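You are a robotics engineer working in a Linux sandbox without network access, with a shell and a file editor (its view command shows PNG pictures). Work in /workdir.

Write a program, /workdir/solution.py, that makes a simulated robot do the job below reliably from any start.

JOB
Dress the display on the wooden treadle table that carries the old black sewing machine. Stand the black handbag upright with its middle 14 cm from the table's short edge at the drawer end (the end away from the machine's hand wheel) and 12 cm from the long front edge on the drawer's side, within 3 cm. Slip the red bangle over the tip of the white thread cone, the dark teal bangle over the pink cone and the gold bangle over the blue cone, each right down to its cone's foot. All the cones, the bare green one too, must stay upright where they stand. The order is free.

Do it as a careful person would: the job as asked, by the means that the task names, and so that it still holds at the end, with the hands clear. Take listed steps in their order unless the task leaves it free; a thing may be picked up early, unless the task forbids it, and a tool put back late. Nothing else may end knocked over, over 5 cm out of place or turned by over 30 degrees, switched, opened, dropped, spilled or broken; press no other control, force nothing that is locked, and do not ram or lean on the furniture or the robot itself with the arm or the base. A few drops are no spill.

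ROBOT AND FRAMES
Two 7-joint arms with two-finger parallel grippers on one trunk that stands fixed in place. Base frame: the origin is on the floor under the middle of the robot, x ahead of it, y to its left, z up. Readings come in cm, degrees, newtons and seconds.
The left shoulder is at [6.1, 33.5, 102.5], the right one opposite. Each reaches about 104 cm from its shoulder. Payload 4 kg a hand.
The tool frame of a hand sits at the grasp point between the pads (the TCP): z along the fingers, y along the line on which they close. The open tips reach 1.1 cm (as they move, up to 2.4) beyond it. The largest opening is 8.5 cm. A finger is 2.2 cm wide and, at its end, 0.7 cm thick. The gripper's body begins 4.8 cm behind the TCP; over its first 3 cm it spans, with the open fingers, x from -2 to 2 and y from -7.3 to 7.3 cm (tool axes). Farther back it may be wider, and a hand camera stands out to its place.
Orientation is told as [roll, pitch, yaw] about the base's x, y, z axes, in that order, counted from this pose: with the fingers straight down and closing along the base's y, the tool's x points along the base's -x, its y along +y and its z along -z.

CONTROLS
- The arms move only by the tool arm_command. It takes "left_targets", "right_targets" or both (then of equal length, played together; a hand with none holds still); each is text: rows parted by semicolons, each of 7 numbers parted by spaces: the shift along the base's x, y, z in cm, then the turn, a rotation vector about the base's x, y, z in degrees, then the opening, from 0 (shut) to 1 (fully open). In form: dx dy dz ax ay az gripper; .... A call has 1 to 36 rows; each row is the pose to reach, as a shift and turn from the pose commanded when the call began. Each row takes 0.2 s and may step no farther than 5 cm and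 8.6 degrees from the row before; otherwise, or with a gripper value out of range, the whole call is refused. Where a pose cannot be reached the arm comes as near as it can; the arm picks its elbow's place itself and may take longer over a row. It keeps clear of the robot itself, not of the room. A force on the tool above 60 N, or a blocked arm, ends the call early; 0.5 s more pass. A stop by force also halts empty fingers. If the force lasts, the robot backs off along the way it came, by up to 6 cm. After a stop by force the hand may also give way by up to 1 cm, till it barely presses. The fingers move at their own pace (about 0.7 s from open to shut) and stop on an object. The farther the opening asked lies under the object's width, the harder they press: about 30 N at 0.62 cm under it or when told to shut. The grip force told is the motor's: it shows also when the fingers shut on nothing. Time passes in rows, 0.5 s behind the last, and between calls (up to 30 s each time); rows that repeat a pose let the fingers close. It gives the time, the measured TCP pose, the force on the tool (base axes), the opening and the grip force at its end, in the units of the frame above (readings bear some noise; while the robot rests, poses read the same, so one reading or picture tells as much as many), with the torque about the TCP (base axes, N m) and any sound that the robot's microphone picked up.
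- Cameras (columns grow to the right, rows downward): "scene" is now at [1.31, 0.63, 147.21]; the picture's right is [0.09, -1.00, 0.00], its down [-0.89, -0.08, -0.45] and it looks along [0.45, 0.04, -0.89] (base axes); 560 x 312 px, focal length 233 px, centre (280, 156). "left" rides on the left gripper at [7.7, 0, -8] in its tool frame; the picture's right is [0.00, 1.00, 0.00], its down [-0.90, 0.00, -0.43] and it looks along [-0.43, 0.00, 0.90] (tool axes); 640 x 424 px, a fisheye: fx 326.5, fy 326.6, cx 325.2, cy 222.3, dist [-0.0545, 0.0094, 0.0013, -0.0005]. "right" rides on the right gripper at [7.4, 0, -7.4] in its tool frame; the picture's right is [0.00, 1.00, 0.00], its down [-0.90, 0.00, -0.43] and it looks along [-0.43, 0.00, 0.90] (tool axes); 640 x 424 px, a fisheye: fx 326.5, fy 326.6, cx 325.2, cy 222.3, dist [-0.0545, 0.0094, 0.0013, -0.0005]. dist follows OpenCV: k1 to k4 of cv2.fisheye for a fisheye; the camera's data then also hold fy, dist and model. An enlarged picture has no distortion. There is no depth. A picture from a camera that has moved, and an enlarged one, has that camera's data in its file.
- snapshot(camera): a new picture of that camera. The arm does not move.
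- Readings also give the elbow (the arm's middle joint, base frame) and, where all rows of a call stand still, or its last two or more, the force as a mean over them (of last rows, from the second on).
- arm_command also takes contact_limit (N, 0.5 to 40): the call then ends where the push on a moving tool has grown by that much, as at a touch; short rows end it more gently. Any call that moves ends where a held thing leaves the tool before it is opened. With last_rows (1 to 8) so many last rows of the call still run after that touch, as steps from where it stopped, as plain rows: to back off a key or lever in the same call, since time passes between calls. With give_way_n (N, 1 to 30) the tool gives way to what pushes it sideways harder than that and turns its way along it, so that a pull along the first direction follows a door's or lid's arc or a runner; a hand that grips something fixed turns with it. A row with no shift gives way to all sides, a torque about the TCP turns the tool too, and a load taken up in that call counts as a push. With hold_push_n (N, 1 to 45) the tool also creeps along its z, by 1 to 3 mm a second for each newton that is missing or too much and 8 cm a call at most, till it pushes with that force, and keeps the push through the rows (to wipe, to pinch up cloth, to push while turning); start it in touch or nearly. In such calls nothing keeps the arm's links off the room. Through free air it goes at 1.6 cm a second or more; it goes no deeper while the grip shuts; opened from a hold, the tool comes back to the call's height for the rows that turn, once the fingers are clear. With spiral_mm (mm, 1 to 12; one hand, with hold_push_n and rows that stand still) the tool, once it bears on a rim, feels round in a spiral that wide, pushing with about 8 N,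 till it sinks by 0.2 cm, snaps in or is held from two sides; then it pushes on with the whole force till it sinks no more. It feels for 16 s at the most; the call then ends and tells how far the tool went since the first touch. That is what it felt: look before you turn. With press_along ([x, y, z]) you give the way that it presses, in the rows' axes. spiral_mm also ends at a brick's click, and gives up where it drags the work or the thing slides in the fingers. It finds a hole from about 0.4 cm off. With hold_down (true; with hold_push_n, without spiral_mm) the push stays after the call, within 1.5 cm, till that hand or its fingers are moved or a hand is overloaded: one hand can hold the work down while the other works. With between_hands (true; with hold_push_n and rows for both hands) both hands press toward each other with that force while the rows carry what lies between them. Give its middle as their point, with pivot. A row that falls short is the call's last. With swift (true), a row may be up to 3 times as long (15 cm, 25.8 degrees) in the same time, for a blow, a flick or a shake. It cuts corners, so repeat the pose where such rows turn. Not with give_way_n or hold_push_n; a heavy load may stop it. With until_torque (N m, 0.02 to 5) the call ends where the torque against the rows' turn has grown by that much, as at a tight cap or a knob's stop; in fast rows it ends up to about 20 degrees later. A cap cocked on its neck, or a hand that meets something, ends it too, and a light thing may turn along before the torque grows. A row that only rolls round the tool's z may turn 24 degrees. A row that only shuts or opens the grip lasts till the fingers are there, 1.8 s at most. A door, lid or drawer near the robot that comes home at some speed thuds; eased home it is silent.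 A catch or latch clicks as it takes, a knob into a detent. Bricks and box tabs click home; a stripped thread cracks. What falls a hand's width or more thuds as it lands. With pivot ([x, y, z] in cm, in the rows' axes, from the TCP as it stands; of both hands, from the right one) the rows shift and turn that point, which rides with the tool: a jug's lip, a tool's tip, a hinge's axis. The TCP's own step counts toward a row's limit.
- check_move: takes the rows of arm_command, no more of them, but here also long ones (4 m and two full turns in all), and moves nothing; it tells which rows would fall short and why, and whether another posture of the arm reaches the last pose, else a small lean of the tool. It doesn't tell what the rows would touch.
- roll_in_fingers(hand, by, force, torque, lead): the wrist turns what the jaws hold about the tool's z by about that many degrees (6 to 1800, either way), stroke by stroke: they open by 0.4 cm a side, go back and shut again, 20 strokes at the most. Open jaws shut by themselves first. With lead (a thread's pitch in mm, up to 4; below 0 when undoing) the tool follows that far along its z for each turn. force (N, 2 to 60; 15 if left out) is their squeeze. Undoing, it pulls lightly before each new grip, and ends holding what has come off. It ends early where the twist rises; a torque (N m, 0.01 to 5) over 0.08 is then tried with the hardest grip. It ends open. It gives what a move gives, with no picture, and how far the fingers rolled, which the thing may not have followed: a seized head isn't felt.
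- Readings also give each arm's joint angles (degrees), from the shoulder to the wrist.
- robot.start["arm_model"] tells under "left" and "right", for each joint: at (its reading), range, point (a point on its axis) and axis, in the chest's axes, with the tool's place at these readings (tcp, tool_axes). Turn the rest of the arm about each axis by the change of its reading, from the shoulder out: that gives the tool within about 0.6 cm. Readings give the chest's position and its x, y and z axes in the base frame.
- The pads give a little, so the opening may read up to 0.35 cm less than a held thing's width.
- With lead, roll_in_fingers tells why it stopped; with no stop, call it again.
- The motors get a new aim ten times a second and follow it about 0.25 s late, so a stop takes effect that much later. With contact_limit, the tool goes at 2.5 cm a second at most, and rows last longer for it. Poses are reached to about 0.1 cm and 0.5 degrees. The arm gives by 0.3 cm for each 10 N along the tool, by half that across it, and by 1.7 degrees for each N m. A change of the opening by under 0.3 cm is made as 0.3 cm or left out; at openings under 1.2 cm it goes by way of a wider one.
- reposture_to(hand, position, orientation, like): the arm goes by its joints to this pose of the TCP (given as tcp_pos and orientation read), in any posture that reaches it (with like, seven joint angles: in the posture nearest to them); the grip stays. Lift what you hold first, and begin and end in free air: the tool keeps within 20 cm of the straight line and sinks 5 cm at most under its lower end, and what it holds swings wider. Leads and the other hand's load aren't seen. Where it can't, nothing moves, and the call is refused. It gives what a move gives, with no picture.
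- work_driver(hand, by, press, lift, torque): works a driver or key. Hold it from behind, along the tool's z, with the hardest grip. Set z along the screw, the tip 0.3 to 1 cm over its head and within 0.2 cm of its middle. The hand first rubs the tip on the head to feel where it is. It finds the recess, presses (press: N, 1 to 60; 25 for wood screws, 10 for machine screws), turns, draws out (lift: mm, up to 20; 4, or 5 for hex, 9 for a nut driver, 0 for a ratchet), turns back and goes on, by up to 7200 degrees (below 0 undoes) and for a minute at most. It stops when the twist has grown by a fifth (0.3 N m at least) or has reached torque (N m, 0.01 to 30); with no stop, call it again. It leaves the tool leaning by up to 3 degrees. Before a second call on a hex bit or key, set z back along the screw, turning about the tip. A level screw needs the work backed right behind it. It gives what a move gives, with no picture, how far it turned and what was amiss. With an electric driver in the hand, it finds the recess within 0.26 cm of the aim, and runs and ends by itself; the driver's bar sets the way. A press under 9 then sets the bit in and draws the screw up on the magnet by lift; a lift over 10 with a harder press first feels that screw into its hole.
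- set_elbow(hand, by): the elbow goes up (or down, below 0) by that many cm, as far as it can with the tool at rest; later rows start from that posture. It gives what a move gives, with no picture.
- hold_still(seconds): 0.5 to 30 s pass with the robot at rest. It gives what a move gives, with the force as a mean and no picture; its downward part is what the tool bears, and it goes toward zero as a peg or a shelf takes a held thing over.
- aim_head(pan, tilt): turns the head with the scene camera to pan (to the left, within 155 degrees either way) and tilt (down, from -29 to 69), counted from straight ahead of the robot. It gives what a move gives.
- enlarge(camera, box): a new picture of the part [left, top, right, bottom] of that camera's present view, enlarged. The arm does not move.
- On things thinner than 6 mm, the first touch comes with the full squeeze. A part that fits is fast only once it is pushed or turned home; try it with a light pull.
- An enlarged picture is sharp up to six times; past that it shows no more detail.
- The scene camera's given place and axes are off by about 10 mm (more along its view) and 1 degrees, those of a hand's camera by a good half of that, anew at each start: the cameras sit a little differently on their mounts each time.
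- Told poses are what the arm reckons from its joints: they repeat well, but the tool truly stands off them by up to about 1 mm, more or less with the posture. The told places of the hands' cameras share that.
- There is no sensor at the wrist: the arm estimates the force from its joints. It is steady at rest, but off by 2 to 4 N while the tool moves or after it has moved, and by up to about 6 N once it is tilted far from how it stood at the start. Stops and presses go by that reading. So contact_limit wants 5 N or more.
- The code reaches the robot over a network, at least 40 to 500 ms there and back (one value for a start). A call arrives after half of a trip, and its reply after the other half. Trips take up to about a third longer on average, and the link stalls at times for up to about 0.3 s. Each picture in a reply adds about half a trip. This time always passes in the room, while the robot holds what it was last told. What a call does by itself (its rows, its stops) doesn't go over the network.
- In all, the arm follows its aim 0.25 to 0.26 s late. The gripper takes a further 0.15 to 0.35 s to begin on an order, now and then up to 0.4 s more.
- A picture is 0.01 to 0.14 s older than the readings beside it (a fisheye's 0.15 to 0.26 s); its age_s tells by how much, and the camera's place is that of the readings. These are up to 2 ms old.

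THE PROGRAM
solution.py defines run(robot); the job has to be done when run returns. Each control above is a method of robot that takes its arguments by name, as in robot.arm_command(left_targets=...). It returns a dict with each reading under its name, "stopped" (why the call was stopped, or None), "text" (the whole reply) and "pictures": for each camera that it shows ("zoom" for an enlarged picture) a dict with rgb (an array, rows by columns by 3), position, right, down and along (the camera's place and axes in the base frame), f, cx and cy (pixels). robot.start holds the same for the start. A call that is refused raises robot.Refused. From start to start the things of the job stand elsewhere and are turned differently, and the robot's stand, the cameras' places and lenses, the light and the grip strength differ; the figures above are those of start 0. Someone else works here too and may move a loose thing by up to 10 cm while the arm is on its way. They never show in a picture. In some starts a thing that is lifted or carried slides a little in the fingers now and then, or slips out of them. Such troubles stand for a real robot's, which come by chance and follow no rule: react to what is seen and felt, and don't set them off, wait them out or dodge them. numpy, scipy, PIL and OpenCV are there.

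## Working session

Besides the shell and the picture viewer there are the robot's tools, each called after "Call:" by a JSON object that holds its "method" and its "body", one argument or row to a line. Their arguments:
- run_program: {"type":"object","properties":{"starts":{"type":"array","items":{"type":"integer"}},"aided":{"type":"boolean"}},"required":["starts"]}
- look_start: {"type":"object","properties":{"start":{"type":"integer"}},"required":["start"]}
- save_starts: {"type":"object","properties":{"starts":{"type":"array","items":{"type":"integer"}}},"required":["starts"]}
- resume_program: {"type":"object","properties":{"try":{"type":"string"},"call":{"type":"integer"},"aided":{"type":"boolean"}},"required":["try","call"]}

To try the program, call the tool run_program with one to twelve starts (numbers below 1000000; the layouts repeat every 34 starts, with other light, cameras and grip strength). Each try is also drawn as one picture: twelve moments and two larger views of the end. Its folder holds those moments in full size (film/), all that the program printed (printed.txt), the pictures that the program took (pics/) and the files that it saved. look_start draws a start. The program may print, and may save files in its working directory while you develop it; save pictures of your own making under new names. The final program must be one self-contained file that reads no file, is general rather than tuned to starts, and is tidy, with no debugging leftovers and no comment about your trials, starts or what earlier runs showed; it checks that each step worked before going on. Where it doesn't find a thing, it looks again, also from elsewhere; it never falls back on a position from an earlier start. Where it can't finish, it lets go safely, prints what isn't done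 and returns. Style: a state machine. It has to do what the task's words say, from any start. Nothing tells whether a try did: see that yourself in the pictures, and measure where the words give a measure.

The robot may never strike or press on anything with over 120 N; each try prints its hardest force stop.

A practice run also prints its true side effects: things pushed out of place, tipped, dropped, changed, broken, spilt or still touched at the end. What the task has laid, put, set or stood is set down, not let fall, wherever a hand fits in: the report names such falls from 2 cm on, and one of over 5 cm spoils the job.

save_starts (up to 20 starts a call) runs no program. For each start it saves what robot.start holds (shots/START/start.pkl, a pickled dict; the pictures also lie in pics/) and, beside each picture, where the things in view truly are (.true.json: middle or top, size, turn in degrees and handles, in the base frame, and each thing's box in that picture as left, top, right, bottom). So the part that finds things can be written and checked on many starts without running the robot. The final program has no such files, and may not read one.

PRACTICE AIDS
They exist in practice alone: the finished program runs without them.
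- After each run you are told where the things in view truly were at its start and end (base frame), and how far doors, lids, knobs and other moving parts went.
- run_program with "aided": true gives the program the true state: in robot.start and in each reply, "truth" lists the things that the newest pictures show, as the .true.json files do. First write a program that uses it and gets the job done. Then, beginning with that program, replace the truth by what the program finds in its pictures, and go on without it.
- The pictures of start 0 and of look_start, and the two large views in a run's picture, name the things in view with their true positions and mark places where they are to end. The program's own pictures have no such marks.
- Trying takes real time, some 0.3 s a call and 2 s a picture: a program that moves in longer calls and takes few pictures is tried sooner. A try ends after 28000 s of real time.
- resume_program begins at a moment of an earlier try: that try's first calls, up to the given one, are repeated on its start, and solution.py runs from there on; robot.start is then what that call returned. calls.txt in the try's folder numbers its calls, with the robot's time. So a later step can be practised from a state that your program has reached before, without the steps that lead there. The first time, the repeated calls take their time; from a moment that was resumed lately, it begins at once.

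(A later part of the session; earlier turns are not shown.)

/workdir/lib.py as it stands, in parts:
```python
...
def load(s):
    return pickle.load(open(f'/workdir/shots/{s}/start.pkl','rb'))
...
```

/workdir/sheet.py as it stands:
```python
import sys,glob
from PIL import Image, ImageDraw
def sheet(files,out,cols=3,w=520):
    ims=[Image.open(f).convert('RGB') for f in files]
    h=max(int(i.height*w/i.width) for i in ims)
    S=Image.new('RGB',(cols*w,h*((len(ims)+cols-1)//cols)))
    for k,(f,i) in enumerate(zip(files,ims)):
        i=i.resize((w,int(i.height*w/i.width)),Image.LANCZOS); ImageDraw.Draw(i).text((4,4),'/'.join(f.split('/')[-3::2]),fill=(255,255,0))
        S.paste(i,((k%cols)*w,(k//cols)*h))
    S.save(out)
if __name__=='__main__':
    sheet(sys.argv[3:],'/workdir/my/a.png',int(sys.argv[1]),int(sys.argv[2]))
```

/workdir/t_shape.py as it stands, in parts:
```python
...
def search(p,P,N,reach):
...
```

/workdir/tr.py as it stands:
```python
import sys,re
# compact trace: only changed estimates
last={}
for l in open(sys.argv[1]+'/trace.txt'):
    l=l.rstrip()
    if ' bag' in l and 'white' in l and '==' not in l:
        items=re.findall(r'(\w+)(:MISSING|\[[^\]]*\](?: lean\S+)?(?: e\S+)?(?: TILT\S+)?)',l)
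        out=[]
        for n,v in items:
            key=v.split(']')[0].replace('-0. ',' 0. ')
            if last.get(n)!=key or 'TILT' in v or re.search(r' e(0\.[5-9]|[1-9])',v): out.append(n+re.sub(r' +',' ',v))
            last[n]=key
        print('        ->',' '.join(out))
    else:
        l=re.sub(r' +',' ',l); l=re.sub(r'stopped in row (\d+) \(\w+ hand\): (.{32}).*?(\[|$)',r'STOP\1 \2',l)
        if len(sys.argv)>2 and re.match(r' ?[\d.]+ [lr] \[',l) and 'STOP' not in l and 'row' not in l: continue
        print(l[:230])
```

```bash
cd /workdir && python3 sheet.py 2 700 $(ls runs/018_start157/pics/*right.png | tail -3 | head -2) $(ls runs/018_start145/pics/*right.png | tail -3 | head -2); python3 tr.py runs/018_start145 | head -24 | cut -c1-200; grep -o "right_joint angles[^]]*]" runs/018_start145/calls.txt | head -1
```

```text
 0.0 == glance None
 0.0 == survey None
 5.3 l [-22.01 -8.05 32. ] [ 0. 10. 160.] 8.5 [ 13 12 6 87 -12 80 86] [2.0, 0.1, 0.1]
 5.3 picture 0
 9.4 l [-15.97 -15.99 30.03] [ -0. 25. 250.] 8.5 [ 30 -1 -12 111 20 53 -50] [0.4, 0.3, 0.0]
 9.4 picture 1
 11.5 r [ 27.35 -15.72 26.81] [ 0. 15. 40.] 8.5 [ 35 54 89 67 -55 117 -175] [-0.5, -0.2, -2.6] ['row 6 (row 6: joint 6, 7 at its end (1 is at the shoulder); short by 1.2 cm and 3.0 degrees)']
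 11.5 picture 2
 12.4 r [ 27.39 -15.81 26.81] [ 0. 15. 40.] 8.5 [ 35 54 89 67 -55 117 -176] [-0.5, -0.1, 0.3] ['row 1 (row 1: joint 6, 7 at its end (1 is at the shoulder); short by 0.6 cm and 7.0 degrees)']
 12.4 picture 3
 13.4 r [ 27.36 -15.91 26.69] [ 1. 15. 39.] 8.5 [ 34 54 89 68 -55 117 -176] [-0.3, 1.2, -1.5] ['row 1 (row 1: joint 6, 7 at its end (1 is at the shoulder); short by 0.3 cm and 6.0 degrees)']
 13.4 picture 4
 14.3 r [ 27.35 -16.05 26.57] [ 1. 15. 39.] 8.5 [ 35 55 90 69 -56 118 -175] [-1.0, 1.0, -0.3] ['row 1 (row 1: joint 6, 7 at its end (1 is at the shoulder); short by 0.3 cm and 6.0 degrees)']
 14.3 picture 5
        -> bag[ -7.8 -12.4 0. ] e0.06/0.1 white[12.6 -3.7 0. ] e0.10/0.1 pink[23.2 -4.5 0. ] e0.12/0.1 blue[32.4 -5.9 -0. ] e0.19/0.0 green[-29. 8.1 -0. ] e0.17/0.0 red[ 11.7 -15.4 -0. ] e0.04/-0.0 te
 14.3 errors {'left': array([ 0.29, -0.4 , 0.36, -0.25, 0.14, -0.3 ]), 'right': array([ 0.39, 0.31, -0.28, -0.2 , -0.11, -0.91])} table [ 60.32 3.48 76. 0. 0. -69.89]
 14.3 == choose None
 35.2 r [ 27.23 -17.63 26.55] [ 1. 15. 36.] 8.5 [ 35 54 90 70 -56 117 -176] [-0.5, 1.5, -1.9] ['row 1 (row 1: joint 6, 7 at its end (1 is at the shoulder); short by 0.7 cm and 6.0 degrees)']
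 35.2 == reach_bag bag
 38.4 l [ -7.76 -12.31 25.63] [ 0. 0. 182.] 8.5 [ 24 26 -14 80 6 76 30] [0.2, 0.0, 2.1]
 38.4 picture 6
        -> 
 40.0 l [ -7.83 -12.48 20.23] [ -0. 0. 182.] 8.5 [ 24 28 -14 87 7 66 28] [0.9, 0.8, 0.9]
 40.0 picture 7Traceback (most recent call last):
  File "/workdir/tr.py", line 17, in <module>
    print(l[:230])
    ~~~~~^^^^^^^^^
BrokenPipeError: [Errno 32] Broken pipe
```

View /workdir/my/a.png

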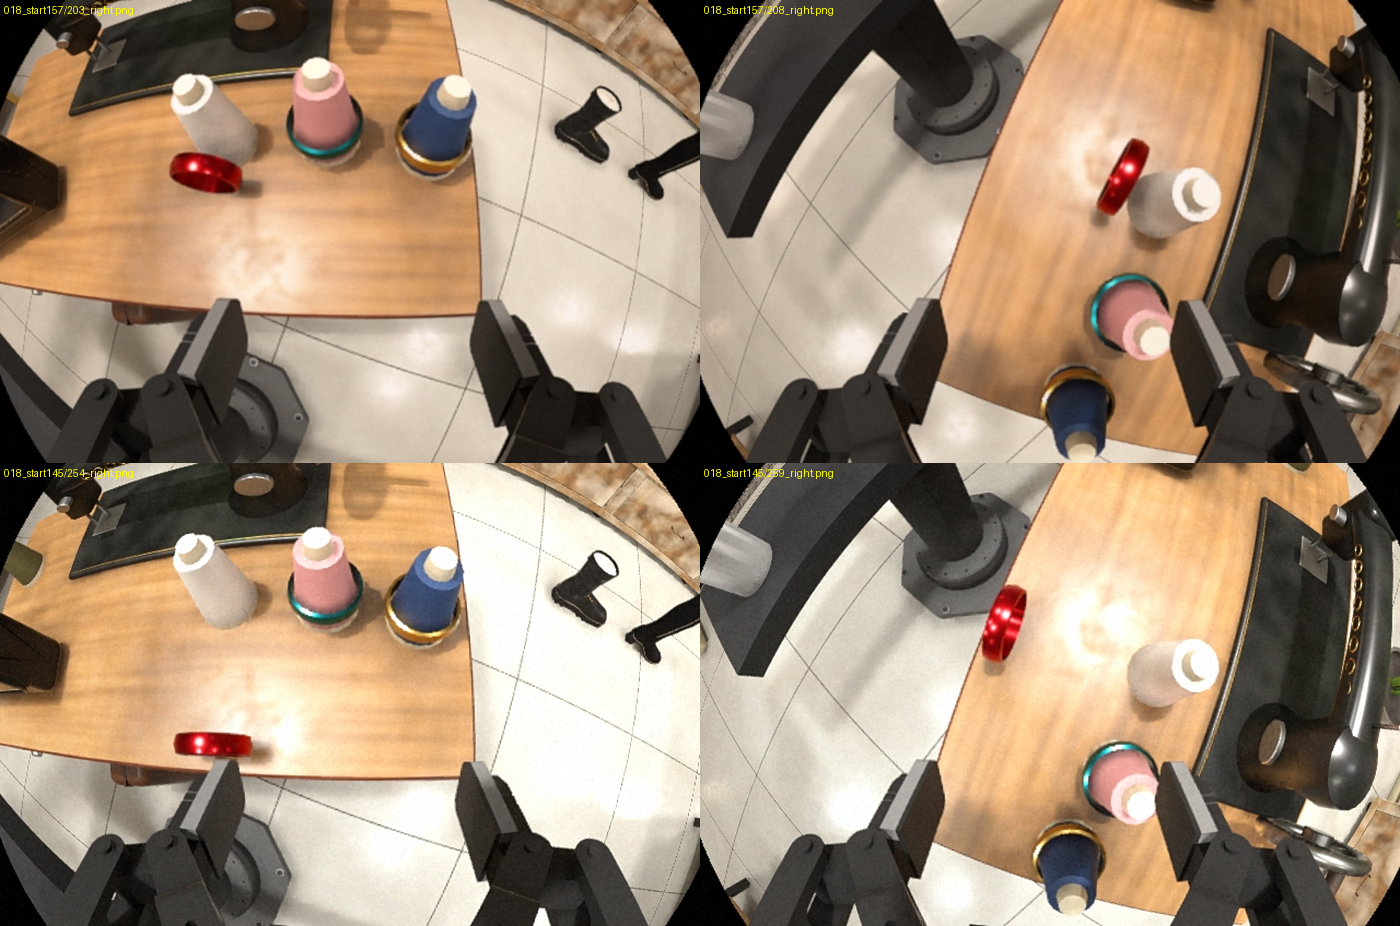

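```bash
cd /workdir && python3 - <<'E'
from lib import *
import os,glob,re
np.set_printoptions(precision=0,suppress=True,linewidth=200)
S=sorted(int(s) for s in os.listdir('shots'))
for side in('left','right'):
    J=np.array([load(s)[side+'_joint angles'] for s in S]); P=np.array([[*load(s)[side+'_tcp_pos'],*load(s)[side+'_orientation']] for s in S])
    print(side); print(np.percentile(J,[0,10,50,90,100],axis=0)); print(P.min(0),P.max(0)); print('j7<0:',[s for s,j in zip(S,J) if j[6]<0])
J=[]
for f in glob.glob('runs/01[5-8]_*/trace.txt'):
    for l in open(f):
        if re.search(r' l \[-3[56]\.\d+ +-1[56]\.\d+ +4[12]',l): J.append([int(x) for x in re.findall(r'\[([^\]]*)\]',l)[2].split()]); break
print(np.percentile(J,[0,50,100],axis=0))
E
python3 tr.py runs/018_start137 x | grep -v "picture\|^ *-> $" | cut -c1-170 | grep -v "== let_go\|== withdraw\|== choose\|CHANGED" | sed -n '16,62p'
```

```text
left
[[-19.   3. -59.  45.  -1.  82. 124.]
 [ -1.   7. -36.  63.   0.  86. 140.]
 [ 19.  16. -20.  75.   6.  93. 143.]
 [ 37.  23.  -1.  80.  10. 100. 148.]
 [ 45.  36.   7.  86.  17. 106. 158.]]
[ 34.   2. 107.  -0.  -0.  -0.] [ 54.  21. 120.   0.   0.   0.]
j7<0: []
right
[[-53. -39. -95.  73.  -0.  85. 130.]
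 [-46. -29. -87.  77.   0.  90. 136.]
 [ -9.  11. -43.  81.  20.  96. 144.]
 [122.  29.  75.  89.  33. 103. 151.]
 [134.  36.  95.  94.  38. 109. 160.]]
[ 33. -36. 109.  -0.  -0.  -0.] [ 47. -13. 120.   0.   0.   0.]
j7<0: []
[[ -88.   -8. -103.   72.  -11.  103.  100.]
 [ -41.    1.  -24.   82.   -6.  105.  134.]
 [ -13.   35.    1.   90.   26.  112.  149.]]
        -> bag[-23.2 -9.8 0. ] e0.10/0.0
 97.7 == reach_ring teal
 106.4 == lift_ring teal
        -> teal[ 21.8 -17.8 13.6] e0.04/-0.1
 111.8 == carry_ring teal
 111.8 FAULT at row 7
 115.8 !! Trouble('it slipped out of the fingers')
        -> teal[21.4 -7.6 2.2] e1.51/-6.5 TILT60.0
 119.6 == reach_ring teal
        -> teal[21.4 -7.6 2.2] e1.51/-6.5 TILT60.0
        -> teal[21.4 -7.6 2.2] e1.51/-6.5 TILT60.0
 128.6 r [21.42 -8.11 5.7 ] [ -0. 48. -90.] 8.14 [ 32 46 15 115 12 -29 -19] [2.4, 0.7, 1.6] STOP6 the force on the tool changed by
 128.6 !! Trouble('the fingers met something')
        -> teal[21.4 -7.6 2.2] e1.39/-6.5 TILT58.0
 131.1 == reach_ring teal
        -> teal[21.4 -7.6 2.2] e1.39/-6.5 TILT58.0
        -> teal[21.4 -7.6 2.2] e1.39/-6.5 TILT58.0
 140.2 r [21.41 -8.12 5.13] [ 0. 48. -90.] 8.14 [ 32 47 14 115 11 -30 -19] [2.6, 1.2, 1.7] STOP6 the force on the tool changed by
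 140.2 !! Trouble('the fingers met something')
        -> teal[21.4 -7.6 2.2] e1.20/-6.5 TILT59.0
 142.6 == reach_ring red
        -> teal[21.4 -7.6 2.2] e1.20/-6.5 TILT59.0
        -> teal:MISSING
        -> teal[26.7 -2.2 -0. ]
 153.9 == reach_ring gold
        -> teal:MISSING gold[ 31.1 -17.9 -0. ] e0.09/-0.0
 160.1 == look_round gold
        -> teal[20.9 -8.2 7.8] lean18 e0.81/-0.9 TILT59.0
 171.9 == reach_ring red
        -> red[ 12.2 -17.8 0. ] e0.13/-0.0 teal[20.9 -8.2 7.8] lean18 e0.81/-0.9 TILT59.0
        -> red[ 12.2 -17.9 0. ] e0.10/-0.0 teal:MISSING
        -> red[ 12.2 -17.8 0. ] e0.14/-0.0
 183.2 == look_round red
        -> teal[20.9 -8.2 7.7] lean18 e0.81/-1.0 TILT59.0
 195.7 == reach_ring red
        -> red[ 12.3 -17.8 0. ] e0.13/-0.0 teal[20.9 -8.2 7.7] lean18 e0.81/-1.0 TILT59.0
        -> red[ 12.2 -17.9 0. ] e0.10/-0.0 teal:MISSING
        -> teal[26.8 -2.2 -0. ]
 207.0 == reach_ring gold
        -> teal[14.4 -0.6 0. ]
        -> gold[ 31.2 -17.9 -0. ] e0.11/-0.0
 212.9 == reach_ring gold
        -> gold[ 31.1 -17.9 -0. ] e0.12/-0.0
        -> gold[ 31.2 -17.9 -0. ] e0.09/-0.0
 222.2 == lift_ring gold
        -> gold[ 31.1 -17.9 13.5] e0.16/-0.1
 227.6 == carry_ring gold
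```

```bash
cd /workdir && cat build.sh && wc -l src/* && cat src/a_head.py
```

```text
#!/bin/sh
cd /workdir; cat src/a_head.py src/b_see.py src/c_plan.py src/d_hand.py src/e_job.py > my/final.py
if [ "$1" = dev ]; then (cat my/final.py; echo "FAULTS=${2:-0}"; cat src/z_dev.py) > solution.py; else cp my/final.py solution.py; fi
python3 -c "import ast;ast.parse(open('solution.py').read())"; wc -l solution.py
  226 src/a_head.py
  364 src/b_see.py
   80 src/c_plan.py
   76 src/d_hand.py
  103 src/dev_truth.py
  361 src/e_job.py
   76 src/z_dev.py
 1286 total
"""Dresses the display on the treadle table: the handbag to its place, three bangles onto their cones.

The left hand carries the bag just above the table. The right hand takes each bangle across its
outside, leaning so far that the cone passes in front of the palm, and lowers it till it sits.
Everything is found by fitting known shapes to the pictures; the same fit calibrates the cameras.

Lengths are in cm and angles in degrees. A pose is (x, y, z, roll, pitch, yaw), of a thing's foot or
of a hand's TCP. The table's frame has its origin in the middle of the top, x toward the hand wheel's
end and y toward the back.
"""
import itertools

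import cv2
import numpy as np
from scipy import ndimage, sparse
from scipy.sparse.csgraph import dijkstra
from scipy.spatial import ConvexHull
from scipy.spatial.transform import Rotation

UP = np.array([0.0, 0.0, 1.0])

# Shapes of the things.
TABLE_HEIGHT = 76.0
TABLE_HALF = np.array([38.0, 22.0])
WOOD_HALF = np.array([37.3, 21.2])
BAG_HALF, BAG_HEIGHT = np.array([11.75, 3.5]), 15.5
BAG_CORNERS = [(9.85, -1.6, 1.8, 1.8), (9.85, 1.6, 1.8, 1.8), (9.85, 1.6, 13.85, 1.8),  # the body's and the flap's,
               (10.3, -2.75, 14.55, 1.2), (10.8, -3.6, 6.0, 0.3)]  # at one end: middle and radius of the rounding
RING_RADIUS, RING_HEIGHT, RING_WALL = 3.5, 1.8, 0.44
RING_SECTION = np.array([(3.1, 0.0), (3.35, 0.0), (3.47, 0.5), (3.5, 0.9), (3.47, 1.3), (3.35, 1.8), (3.1, 1.8)])
RING_SEAT = 2.15  # height at which a bangle's bore meets the foot of a cone
CONE_RADIUS, CONE_HEIGHT = 3.2, 11.5
MACHINE = np.array([[(-16.5, 22.8), (2.5, 20.5), (-5.0, 1.6)],  # bed, body and hand wheel, in the table's frame
                    [(-16.5, 20.0), (6.0, 16.0), (-5.0, 20.0)],
                    [(20.0, 29.0), (4.3, 18.7), (-5.0, 20.5)]])

# The job.
BAG_GOAL = np.array([14.0, 12.0]) - TABLE_HALF
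BAG_TOLERANCE = 2.4
PAIRS = {"red": "white", "teal": "pink", "gold": "blue"}
RINGS = tuple(PAIRS)
CONES = (*PAIRS.values(), "green")
THINGS = ("bag", *CONES, *RINGS)
TASKS = ("bag", *RINGS)
MAX_ATTEMPTS, MAX_SEARCHES = 9, 6

# The robot.
FULL_OPENING, RING_OPENING, RELEASE_OPENING, HELD_OPENING = 8.5, 8.1, 7.7, 6.95
PAD_CORNER = np.array([-1.1, 0.0, 1.6])  # lowest point of a leaning hand, in the tool frame
RIGHT_SHOULDER = np.array([6.1, -33.5, 102.5])
WRIST_BACK = 31.0
LEANING_POSTURE = [10.0, 25.0, 0.0, 125.0, 10.0, -20.0, -10.0]  # leaves the leaning right hand room to turn

# How things are held and carried.
RING_TILT = 48.0
NARROW_TILTS = (30.0, 15.0, 0.0)  # to fetch a bangle from where the leaning hand does not fit
RING_GRIP_HEIGHT = 0.25
RING_CARRY_HEIGHT = CONE_HEIGHT + 2.1
BAG_GRIP_HEIGHT, BAG_LIFT = 13.7, 1.5
CLEAR_HEIGHT = {"left": 29.0, "right": 18.0}

# Shares of an outline that lie on edges in a picture.
SURE, LIKELY, FAIR, POOR = 0.72, 0.6, 0.55, 0.25

# How far a fit may change the six numbers of a bangle's pose.
SEATED, HELD, LEANING = [0.1, 0.1, 0, 0, 0, 0], [1, 1, 1, 0, 0, 0], [2, 2, 1, 15, 15, 0]

# Where to look from: the head's pan and tilt, and poses of the hands in the table's frame.
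HEAD_AIMS = [(0, 55), (35, 50), (-35, 50), (0, 30)]
PARKING = {"left": (-36, -16, 42, 0, 10, 130), "right": (42, -18, 32, 0, 35, -90)}
SURVEY = [("left", (-22, -8, 32, 0, 10, 160)), ("left", (-16, -16, 30, 0, 25, 250)),
          ("right", (22, -11, 23, 0, 25, 20)), ("right", (24, -14, 20, 0, 48, -35)),
          ("right", (26, -21, 21, 0, 35, -90)), ("right", (24, -9, 24, 0, 25, -170))]
LOOK_ROUND = [[SURVEY[4], SURVEY[0]], [SURVEY[2], SURVEY[1]], [SURVEY[5], ("left", (-8, -10, 30, 0, 10, 100))]]


def title(name):
    return "handbag" if name == "bag" else f"{name} bangle" if name in RINGS else f"{name} cone"


# ---------------------------------------------------------------------------- geometry

def turn_z(degrees):
    c, s = np.cos(np.radians(degrees)), np.sin(np.radians(degrees))
    return np.array([[c, -s, 0.0], [s, c, 0.0], [0.0, 0.0, 1.0]])


def thing_axes(pose):
    return Rotation.from_euler("xyz", pose[3:], degrees=True).as_matrix()


def tool_axes(pose):
    return thing_axes(pose) @ np.diag([-1.0, 1.0, -1.0])


def shifted(pose, shift):
    return np.concatenate([pose[:3] + shift, pose[3:]])


def apart(one, other):
    """Level distance between two poses or points."""
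    return np.hypot(one[0] - other[0], one[1] - other[1])


def wrap(degrees, period=360.0):
    return (degrees + period / 2) % period - period / 2


def unit(vectors):
    return vectors / np.linalg.norm(vectors, axis=-1, keepdims=True)


def ramp(values, low, high):
    return np.clip((values - low) / (high - low), 0.0, 1.0)


def circle(radius, height, count=40):
    angles = np.arange(count) * 2 * np.pi / count
    return np.stack([radius * np.cos(angles), radius * np.sin(angles), np.full(count, height)], -1)


def grid_points(half, step, height):
    x, y = np.meshgrid(*(np.arange(-round(h / step), round(h / step) + 1) * step for h in half))
    return np.stack([x, y, np.full(x.shape, height)], -1)


def centred(half):
    return np.stack([-half, half], -1)


def box_distance(points, box):
    """Signed distance from points to a box given as (from, to) for each axis."""
    excess = np.maximum(box[:, 0] - points, points - box[:, 1])
    return np.linalg.norm(np.maximum(excess, 0), axis=-1) + np.minimum(excess.max(-1), 0)


def box_surface(box, step):
    grid = np.stack(np.meshgrid(*[np.linspace(a, b, int(np.ceil((b - a) / step)) + 1) for a, b in box],
                                indexing="ij"), -1)
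    shell = np.ones(grid.shape[:3], bool)
    shell[1:-1, 1:-1, 1:-1] = False
    return grid[shell]


def shape_distance(name, points):
    """Signed distance from points, given in a thing's own frame, to that thing."""
    radial, height = np.hypot(points[..., 0], points[..., 1]), points[..., 2]
    if name in CONES:
        radius = np.interp(height, [0.5, 10.0, CONE_HEIGHT], [CONE_RADIUS, 1.85, 1.0])
        sideways, above = radial - radius, height - CONE_HEIGHT
    elif name in RINGS:
        sideways = np.abs(radial - RING_RADIUS + RING_WALL / 2) - RING_WALL / 2
        above = np.abs(height - RING_HEIGHT / 2) - RING_HEIGHT / 2
    else:
        sideways, above = box_distance(points[..., :2], centred(BAG_HALF)), height - BAG_HEIGHT
    return np.where((sideways > 0) & (above > 0), np.hypot(sideways, above), np.maximum(sideways, above))


def finger_boxes(opening):
    """The pads, fingers, knuckles and palm as boxes in the tool frame."""
    inner = opening / 2
    finger = np.array([[(-1.1, 1.1), (inner, inner + 0.7), (-2.3, 1.5)],
                       [(-1.1, 1.1), (inner + 0.7, inner + 1.4), (-2.5, 0.9)],
                       [(-1.4, 1.4), (inner - 0.8, 7.3), (-4.8, -2.5)]])
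    other = finger.copy()
    other[:, 1] = -finger[:, 1, ::-1]
    return [*finger, *other, np.array([(-1.6, 1.6), (-7.3, 7.3), (-9.5, -4.8)])]


def hand_surface(opening):
    """Points all over the hand, with its wrist and the housings on it, in the tool frame."""
    housings = np.array([[(-3.7, 3.7), (-3.7, 3.7), (-WRIST_BACK, -9.5)],
                         [(-5.3, -2.7), (-2.5, 2.5), (-12.3, -7.6)],
                         [(6.3, 9.8), (-1.7, 1.7), (-11.5, -7.7)],
                         [(3.7, 8.1), (-4.8, 4.8), (-17.7, -13.0)]])
    return np.vstack([box_surface(box, 0.6) for box in finger_boxes(opening)]
                     + [box_surface(box, 1.5) for box in housings])


class World:
    """What is known of the table, of the things on it and of the cameras' mounting errors."""

    def __init__(self):
        self.table = None
        self.things = {}
        self.errors = {camera: np.zeros(6) for camera in ("left", "right", "scene")}

    def numbers(self, key):
        return self.table if key == "table" else self.errors[key] if key in self.errors else self.things[key]

    def to_table(self, points):
        return (np.asarray(points) - self.table[:3]) @ turn_z(self.table[5])

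    def from_table(self, points):
        return np.asarray(points, float) @ turn_z(self.table[5]).T + self.table[:3]

    def pose_from_table(self, pose):
        return np.array([*self.from_table(pose[:3]), pose[3], pose[4], pose[5] + self.table[5]])

    def height(self, pose):
        return pose[2] - self.table[2]

    def missing(self):
        return [name for name in THINGS if name not in self.things]

    def distance_to(self, name, points):
        return shape_distance(name, (points - self.things[name][:3]) @ thing_axes(self.things[name]))

    def distance(self, points, skip=()):
        """Distance from each point to the nearest of the machine and the known things."""
        local = self.to_table(points)
        return np.min([box_distance(local, box) for box in MACHINE]
                      + [self.distance_to(name, points) for name in self.things if name not in skip], axis=0)

    def clearance(self, surface, pose, skip=()):
        """The room left round a surface that is given in the tool frame, with the hand at a pose."""
        return self.distance(pose[:3] + surface @ tool_axes(pose).T, skip).min()

    def seat(self, cone):
        """The pose of a bangle that sits on a cone."""
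        return np.array([*(self.things[cone][:3] + RING_SEAT * UP), 0.0, 0.0, 0.0])

    def cone_under(self, ring):
        """The cone that stands inside a bangle, if any."""
        return next((cone for cone in CONES
                     if cone in self.things and apart(self.things[ring], self.things[cone]) < 2.0), None)
```

```bash
cd /workdir && cat src/b_see.py
```

```text
# ---------------------------------------------------------------------------- seeing

class View:
    """A picture with its camera and, for a hand's camera, the fingers that are in it."""

    def __init__(self, camera, picture, hand=None):
        self.camera, self.picture = camera, picture
        self.told_axes = np.array([picture[key] for key in ("right", "down", "along")])
        self.raw = cv2.GaussianBlur(picture["rgb"].astype(np.float32), (0, 0), 0.6) + 4.0
        self.rgb = self.raw
        self.fingers = []
        if hand is not None:
            self.fingers = [hand.pose[:3] + box_surface(box, 1.0) @ tool_axes(hand.pose).T
                            for box in finger_boxes(hand.opening)]

    def place(self, world):
        error = world.errors[self.camera]
        turn = Rotation.from_rotvec(error[3:] @ self.told_axes, degrees=True)
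        return self.picture["position"] + error[:3] @ self.told_axes, turn.apply(self.told_axes)

    def project(self, world, points):
        eye, axes = self.place(world)
        x, y, z = np.moveaxis((points - eye) @ axes.T, -1, 0)
        if self.picture.get("model") == "fisheye":
            radial = np.hypot(x, y) + 1e-9
            angle = np.arctan2(radial, z)
            scale = angle * np.polyval([*self.picture["dist"][::-1], 1.0], angle ** 2) / radial
        else:
            scale = 1.0 / np.maximum(z, 1e-2)
        return np.stack([self.picture["cx"] + self.picture["f"] * x * scale,
                         self.picture["cy"] + self.picture.get("fy", self.picture["f"]) * y * scale],
                        -1).astype(np.float32)

    def sample(self, world, image, points):
        """Values of an image at a two-dimensional array of points."""
        return cv2.remap(image, self.project(world, points), None, cv2.INTER_LINEAR)

    def usable(self, world):
        """One where the picture shows the room, zero on the fingers and at the rim."""
        mask = np.zeros(self.rgb.shape[:2], np.float32)
        mask[3:-3, 3:-3] = 1.0
        if self.picture.get("model") == "fisheye":
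            rows, columns = np.indices(mask.shape)
            mask *= np.hypot(columns - self.picture["cx"], rows - self.picture["cy"]) < 0.97 * self.picture["f"]
        for points in self.fingers:
            cv2.fillConvexPoly(mask, cv2.convexHull(self.project(world, points).astype(np.int32)), 0.0)
        return cv2.erode(mask, np.ones((5, 5)))

    def balance(self, world):
        """Scales the colours so that the table's wood reads one in each channel."""
        colours = self.sample(world, self.raw, world.from_table(grid_points(WOOD_HALF, 0.5, 0.0))) + 1e-3
        wood = colours[woodiness(colours) > 0.9]
        self.rgb = self.raw / np.median(wood if len(wood) > 50 else self.raw.reshape(-1, 3), axis=0)


def woodiness(colours):
    """How much colours, as a camera gives them, look like the table's wood."""
    warmth = np.log(colours[..., 0] / colours[..., 2])
    return (ramp(warmth, 0.4, 0.55) * ramp(warmth, 1.3, 1.1) * ramp(colours[..., 0], 50, 80)).astype(np.float32)


def chroma(colours):
    """Brightness, redness, blueness, greyness and tint (pink above zero, green below), all zero for the wood."""
    logs = np.log(np.maximum(colours, 1e-2))
    light = logs[..., 1]
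    red, blue = logs[..., 0] - light, logs[..., 2] - light
    return light, red, blue, 1.76 * blue - 1.29 * red, 0.81 * red + 0.59 * blue


def likeness(surface, colours):
    """How much colours look like a surface, from zero to one."""
    light, red, blue, grey, tint = chroma(colours)
    rules = {
        "table": lambda: (ramp(grey, 0.8, 0.35), ramp(np.abs(tint), 0.2, 0.1), ramp(light, -1.0, -0.5)),
        "bag": lambda: (ramp(light, -0.25, -0.8), np.maximum(ramp(grey, 0.0, 0.45), 0.7 * ramp(light, -0.7, -1.3)),
                        ramp(grey, 1.9, 1.5)),
        "tip": lambda: (ramp(light, -0.4, 0.6), ramp(grey, 0.1, 0.6), ramp(tint, 0.2, 0.05)),
        "white": lambda: (ramp(grey, 0.2, 0.7), ramp(light, -0.8, -0.4), ramp(tint, 0.22, 0.12)),
        "pink": lambda: (ramp(tint, 0.08, 0.22), ramp(blue, 0.05, 0.22), ramp(red, 0.45, 0.3)),
        "blue": lambda: (ramp(grey, 1.1, 1.7), ramp(blue, 0.45, 0.62)),
        "green": lambda: (ramp(tint, -0.05, -0.15), ramp(red, -0.02, -0.1), ramp(light, -0.1, -0.4),
                          ramp(grey, 0.7, 0.4)),
        "red": lambda: (ramp(red, 0.17, 0.55),),
        "teal": lambda: (np.maximum(ramp(tint, -0.04, -0.22), 0.7 * ramp(light, -0.4, -1.1)), ramp(red, 0.2, 0.0)),
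        "gold": lambda: (np.maximum(ramp(tint, -0.03, -0.15), ramp(blue, -0.08, -0.3)), ramp(red, 0.45, 0.25),
                         ramp(red, -0.5, -0.3)),
    }
    return np.min(rules[surface](), axis=0).astype(np.float32)


def silhouette(points, eye, spacing):
    """Evenly spaced points on a convex body's outline, with outward normals across the line of sight."""
    rays = points - eye
    along = unit(rays.mean(0))
    across = unit(np.cross(along, [0.6, 0.8, 0.0]))
    flat = rays @ np.stack([across, np.cross(along, across)], 1) / np.maximum(rays @ along, 1e-2)[:, None]
    corners = points[ConvexHull(flat, qhull_options="QJ").vertices]
    sides = np.roll(corners, -1, 0) - corners
    normals = np.cross(sides, unit(corners - eye))
    lengths = np.linalg.norm(normals, axis=1)
    ends = np.cumsum(lengths)
    stations = np.arange(spacing / 2, ends[-1], spacing)
    side = np.searchsorted(ends, stations)
    return corners[side] + sides[side] * (1 - (ends[side] - stations) / lengths[side])[:, None], unit(normals[side])


def ring_outline(eye, side):
    """The outer (side 1) or the inner (side -1) outline of a bangle."""
    outward = circle(1.0, 0.0, 44)
    sight = RING_SECTION - np.stack([outward @ eye, np.full(len(outward), eye[2])], -1)[:, None]
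    radius, height = RING_SECTION[np.argmax(side * np.arctan2(sight[..., 0], -sight[..., 1]), axis=1)].T
    points = outward * radius[:, None] + UP * height[:, None]
    return points, side * unit(np.cross(points - eye, np.cross(UP, outward)))


def outlines(name, eye, raised):
    """A thing's outlines from an eye, in the thing's frame: (surface, points, normals) for each."""
    if name in RINGS:  # the inside of a raised bangle mirrors whatever is under it
        return [(name, *ring_outline(eye, side)) for side in ((1,) if raised else (1, -1))]
    if name in CONES:
        foot, shoulder, tip = circle(3.0, 0.55), circle(1.85, 10.0), circle(1.0, CONE_HEIGHT)
        if name == "white":  # its thread is not told from the card core
            foot, tip = circle(3.1, 0.1), np.vstack([shoulder, tip])
        return [(name, *silhouette(np.vstack([foot, shoulder]), eye, 0.45)), ("tip", *silhouette(tip, eye, 0.35))]
    if name == "table":
        corners = np.array(list(itertools.product(*centred(WOOD_HALF), [0.0])))
        return [(name, *silhouette(corners, eye, 1.2))]
    ball = np.vstack([circle(np.cos(a), np.sin(a), 12) for a in np.radians([-60, -30, 0, 30, 60])] + [UP, -UP])
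    corners = [[end * x, y, z] + radius * ball for x, y, z, radius in BAG_CORNERS for end in (-1.0, 1.0)]
    points, normals = silhouette(np.vstack(corners), eye, 0.8)
    upper = points[:, 2] > 4.0  # the bag's foot merges with its shadow
    return [(name, points[upper], normals[upper])]


def edges(world, view, name, reach):
    """Looks for a thing's edges within reach of its expected outline.

    Returns, for the outline's points that are in sight, the points, their normals, how far out the
    edge lies (NaN where there is none) and the size of a pixel there; then the share in sight.
    """
    pose = world.numbers(name)
    axes, eye = thing_axes(pose), view.place(world)[0]
    usable, found, total = view.usable(world), [], 0
    for surface, points, normals in outlines(name, (eye - pose[:3]) @ axes, world.height(pose) > 1.9):
        points, normals = points @ axes.T + pose[:3], normals @ axes.T
        total += len(points)
        ranges = np.linalg.norm(eye - points, axis=1)
        stations = np.minimum(np.arange(0.7, 28.0, 0.7), ranges[:, None])
        paths = points[:, None] + unit(eye - points)[:, None] * stations[..., None]
        clear = (view.sample(world, usable, points[None])[0] > 0.9) & (world.distance(paths, [name]).min(1) > 0.25)
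        if not clear.any():
            continue
        points, normals, pixel = points[clear], normals[clear], ranges[clear] / view.picture["f"]
        step = np.median(pixel) / 2
        offsets = np.arange(-int(reach / step) - 8, int(reach / step) + 9) * step
        lines = points[:, None] + normals[:, None] * offsets[:, None]
        colours = view.sample(world, view.rgb, lines)
        fall = -ndimage.gaussian_filter1d(likeness(surface, colours), 3.0, axis=1, order=1) * 7.5
        slope = np.linalg.norm(ndimage.gaussian_filter1d(colours, 1.2, axis=1, order=1), axis=2)
        score = np.sqrt(slope) * np.maximum(fall, 0) * np.exp(-0.3 * (offsets / max(reach, 4 * step)) ** 2)
        score *= view.sample(world, usable, lines)
        best = score[:, 4:-4].argmax(1) + 4
        rows = np.arange(len(best))
        before, peak, after = (score[rows, best + k] for k in (-1, 0, 1))
        shift = offsets[best] + step * 0.5 * (after - before) / np.maximum(2 * peak - before - after, 1e-9)
        real = (fall[rows, best] > 0.15) & (peak > before) & (peak > after)
        found.append((points, normals, np.where(real, shift, np.nan), pixel))
    if not found:
        return np.zeros((0, 3)), np.zeros((0, 3)), np.zeros(0), np.zeros(0), 0.0
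    points, normals, shifts, pixel = (np.concatenate(column) for column in zip(*found))
    return points, normals, shifts, pixel, len(points) / total


def fit(world, views, freedom, reaches):
    """Moves things and cameras till the outlines lie on the edges in the pictures.

    freedom gives, for each thing or camera that may move, the spread of each of its six numbers.
    """
    slots = {key: slice(6 * k, 6 * k + 6) for k, key in enumerate(freedom)}
    stiffness = 1.0 / np.maximum(np.concatenate(list(freedom.values())), 1e-4) ** 2
    moved = np.zeros(len(stiffness))
    shapes = [key for key in freedom if key not in world.errors]
    for reach in reaches:
        blocks, misses, spreads = [], [], []
        for view, name in itertools.product(views, shapes):
            points, normals, shifts, pixel, _ = edges(world, view, name, reach)
            points, normals, shifts, pixel = (part[np.isfinite(shifts)] for part in (points, normals, shifts, pixel))
            block = np.zeros((len(points), len(moved)))
            levers = np.radians(np.cross(points - world.numbers(name)[:3], normals))
            block[:, slots[name]] = np.hstack([normals, levers])
            if view.camera in slots:
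                levers = np.radians(np.cross(points - view.place(world)[0], normals))
                block[:, slots[view.camera]] = -np.hstack([normals @ view.told_axes.T, levers @ view.told_axes.T])
            blocks.append(block)
            misses.append(shifts)
            spreads.append(np.hypot(pixel, 0.08))
        matrix, miss, spread = np.vstack(blocks), np.concatenate(misses), np.concatenate(spreads)
        change = np.zeros(len(moved))
        for width in np.geomspace(reach, reach / 4, 8):
            weights = 1.0 / (spread * (1 + ((miss - matrix @ change) / np.maximum(width, spread)) ** 2)) ** 2
            change = np.linalg.solve((matrix.T * weights) @ matrix + np.diag(stiffness),
                                     (matrix.T * weights) @ miss - stiffness * moved)
        moved += change
        for key, slot in slots.items():
            world.numbers(key)[:] += change[slot]


def agreement(world, views, name):
    """The share of a thing's outline in sight that lies on an edge, and how many outlines' worth is in sight."""
    hits, count, sight = 0, 0, 0.0
    for view in views:
        _, _, shifts, pixel, share = edges(world, view, name, 0.4)
        hits += np.sum(np.abs(shifts) < (0.25 if name in ("bag", "table") else 0.1) + 1.2 * pixel)
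        count, sight = count + len(shifts), sight + share
    return hits / max(count, 1), sight


def overhead(world, views, images, points):
    """The mean of the views' images at a grid of points; NaN where no view shows a point."""
    total, weight = np.zeros(points.shape[:2], np.float32), np.zeros(points.shape[:2], np.float32)
    for view, image in zip(views, images):
        trust = view.sample(world, view.usable(world), points) / np.sum((points - view.place(world)[0]) ** 2, -1)
        total += trust * view.sample(world, image, points)
        weight += trust
    return np.where(weight > 0, total / np.maximum(weight, 1e-9), np.nan)


def mean_over(image, mask):
    """For each place, the mean of an image under a mask, leaving out what is not seen."""
    kernel = (mask / mask.sum()).astype(np.float32)
    seen = cv2.filter2D(np.isfinite(image).astype(np.float32), -1, kernel, borderType=cv2.BORDER_CONSTANT)
    return cv2.filter2D(np.nan_to_num(image), -1, kernel, borderType=cv2.BORDER_CONSTANT) / np.maximum(seen, 0.5)


def wood_against_floor(rgb):
    """For a wide view, which is mostly grey floor: one half where it shows wood, minus one half elsewhere."""
    floor = np.median(rgb[rgb[..., 1] > np.percentile(rgb[..., 1], 60)], axis=0)
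    return woodiness(rgb / floor * [200.0, 185.0, 170.0]) - 0.5


def find_table(world, views):
    """A rough pose of the table within the arms' reach, from the wood around the machine's bed; or None."""
    points = grid_points((80.0, 110.0), 1.0, TABLE_HEIGHT) + [70.0, 0.0, 0.0]
    wood = overhead(world, views, [wood_against_floor(view.raw) for view in views], points)
    in_reach = np.hypot(points[..., 0], points[..., 1]) < 95.0
    offsets, best_score, best_pose = grid_points((50.0, 50.0), 1.0, 0.0), 0.45, None
    for yaw in np.arange(-180.0, 180.0, 3.0):
        local = (offsets @ turn_z(yaw))[..., :2]
        rim, bed = box_distance(local, centred(WOOD_HALF)), box_distance(local, MACHINE[0, :2]) < 0
        score = in_reach * (mean_over(wood, (rim < 0) & ~bed) - 0.3 * mean_over(wood, bed)
                            - mean_over(wood, (rim > 0) & (rim < 6)))
        if score.max() > best_score:
            best_score, best_pose = score.max(), np.array([*points.reshape(-1, 3)[score.argmax()], 0.0, 0.0, yaw])
    return best_pose


def guesses(world, views, name, count=3):
    """The likeliest poses for a thing that stands on the table, from where its colour fills its shape."""
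    step = 0.25 if name in RINGS else 0.5
    heights = (1.2,) if name in RINGS else (1.0, 4.0, 7.0, 9.5) if name in CONES else (1.0, 8.0, 14.5)
    images = [likeness(name, view.rgb) for view in views]
    layers = [overhead(world, views, images, world.from_table(grid_points(TABLE_HALF + 6, step, h))) for h in heights]
    floor = grid_points(TABLE_HALF + 6, step, 0.0)
    allowed = box_distance(floor[..., :2], centred(TABLE_HALF)) < 0
    if name not in RINGS:
        allowed &= box_distance(floor[..., :2], MACHINE[0, :2]) > 2.0
    turns = np.arange(-90.0, 90.0, 6.0) if name == "bag" else [0.0]
    scores = []
    for turn in turns:
        cuts = [grid_points((15.0, 15.0) if name == "bag" else (5.0, 5.0), step, h) @ turn_z(turn) for h in heights]
        gaps = [shape_distance(name, cut) for cut in cuts]
        filled = np.array([mean_over(layer, gap < 0) for layer, gap in zip(layers, gaps)])
        around = mean_over(layers[-1], (gaps[-1] > 0.5) & (gaps[-1] < (1.2 if name in RINGS else 2.5)))
        scores.append((filled.mean(0) + filled.min(0) - (2.0 if name in RINGS else 1.0) * around) * allowed)
    score, turn = np.max(scores, axis=0), np.asarray(turns)[np.argmax(scores, axis=0)]
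    poses = []
    while len(poses) < count and score.max() > 0.15:
        at = np.unravel_index(score.argmax(), score.shape)
        yaw = world.table[5] + turn[at] if name == "bag" else 0.0
        poses.append(np.array([*world.from_table(floor[at]), 0.0, 0.0, yaw]))
        score = score * (np.linalg.norm(floor - floor[at], axis=-1) > 2.5)
    return poses


def standing(name):
    """The freedom of a thing that stands on the table."""
    return [2.0, 2.0, 0.0, 0.0, 0.0, 10.0 if name == "bag" else 0.0]


def try_pose(world, views, name, pose, freedom, reaches=(1.0, 0.5, 0.3)):
    """Fits a thing from a pose. Returns its agreement, how much of it is in sight and the fitted pose."""
    world.things[name] = pose.copy()
    fit(world, views, {name: freedom}, reaches)
    return (*agreement(world, views, name), world.things.pop(name))


def is_possible(world, name, pose):
    """Tells whether a thing can be at a pose: not sunk into the table or into another thing."""
    if name == "bag":
        core = grid_points(BAG_HALF - 1.0, 1.25, 1.0).reshape(-1, 3)
    else:
        core = circle(3.3 if name in RINGS else 2.5, 0.9, 16)
    taken = any(np.linalg.norm((pose - other)[:3]) < 1.5 for other in world.things.values())
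    return (not taken and world.height(pose) > -0.1
            and world.distance(pose[:3] + core @ thing_axes(pose).T).min() > -0.5)


def locate(world, views, name):
    """Searches the pictures for a thing. Returns the agreement and the pose of the best find."""
    best, starts = (0.0, None), guesses(world, views, name)
    seats = [world.seat(cone) for cone in CONES if cone in world.things and name in RINGS]
    rounds = [[(pose, standing(name), (1.0, 0.5, 0.3)) for pose in starts] + [(pose, SEATED, (0.4,)) for pose in seats],
              [(shifted(pose, step), standing(name), (1.0, 0.5, 0.3))
               for pose in starts[:1] for step in circle(1.6, 0.0, 6)]]
    if name in RINGS and len(views) > 1:
        raised = [shifted(pose, 0.7 * UP) for pose in starts[:2]]
        raised += [shifted(pose, height * UP) for pose in seats for height in (1.2, 3.6, 6.0)]
        rounds.append([(pose, LEANING, (1.5, 1.0, 1.0, 0.5, 0.3)) for pose in raised])
    for trials in rounds:
        for start, freedom, reaches in trials:
            quality, sight, pose = try_pose(world, views, name, start, freedom, reaches)
            quality -= 0.15 if freedom is LEANING else 0.0
            if quality > best[0] and sight > 0.25 + 0.1 * len(views) and is_possible(world, name, pose):
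                best = (quality, pose)
        if best[0] > SURE:
            break
    return best


def track(world, views, name, tolerance):
    """Brings a thing's pose up to date, or forgets it if it is gone. Tells whether anything changed.

    The known pose stays unless the thing is seen farther from it than the tolerance.
    """
    known, quality, sight, pose = world.things.get(name), 0.0, 1.0, None
    if known is not None:
        quality, sight = agreement(world, views, name)
        if sight < (0.45 if quality > FAIR else 0.3):
            return False
        quality, sight, pose = try_pose(world, views, name, known, standing(name), (0.8, 0.4))
    if quality < SURE:
        better, elsewhere = locate(world, views, name)
        if better > max(quality + 0.15, LIKELY):
            quality, pose = better, elsewhere
    if quality > FAIR and (known is None or max(apart(pose, known), abs(pose[5] - known[5]) / 6) > tolerance):
        world.things[name] = pose
        return True
    gone = quality < POOR and sight > 0.4
    if known is not None and not gone:
        world.things[name] = known
    return known is not None and gone


def calibrate(world, views):
    """Fits the table, everything on it and the hands' cameras to pictures from several sides."""
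    frame = {"table": [3.0, 3.0, 0.0, 0.0, 0.0, 3.0], "left": [0.8] * 6, "right": [0.8] * 6}
    fit(world, views, frame, (4.0, 2.5, 1.5, 0.8))
    for reaches in ((0.8, 0.5, 0.3), (0.5, 0.3)):
        world.things = {}
        for name in THINGS:
            track(world, views, name, 0.0)
        fit(world, views, {**frame, **{name: standing(name) for name in world.things}}, reaches)
```

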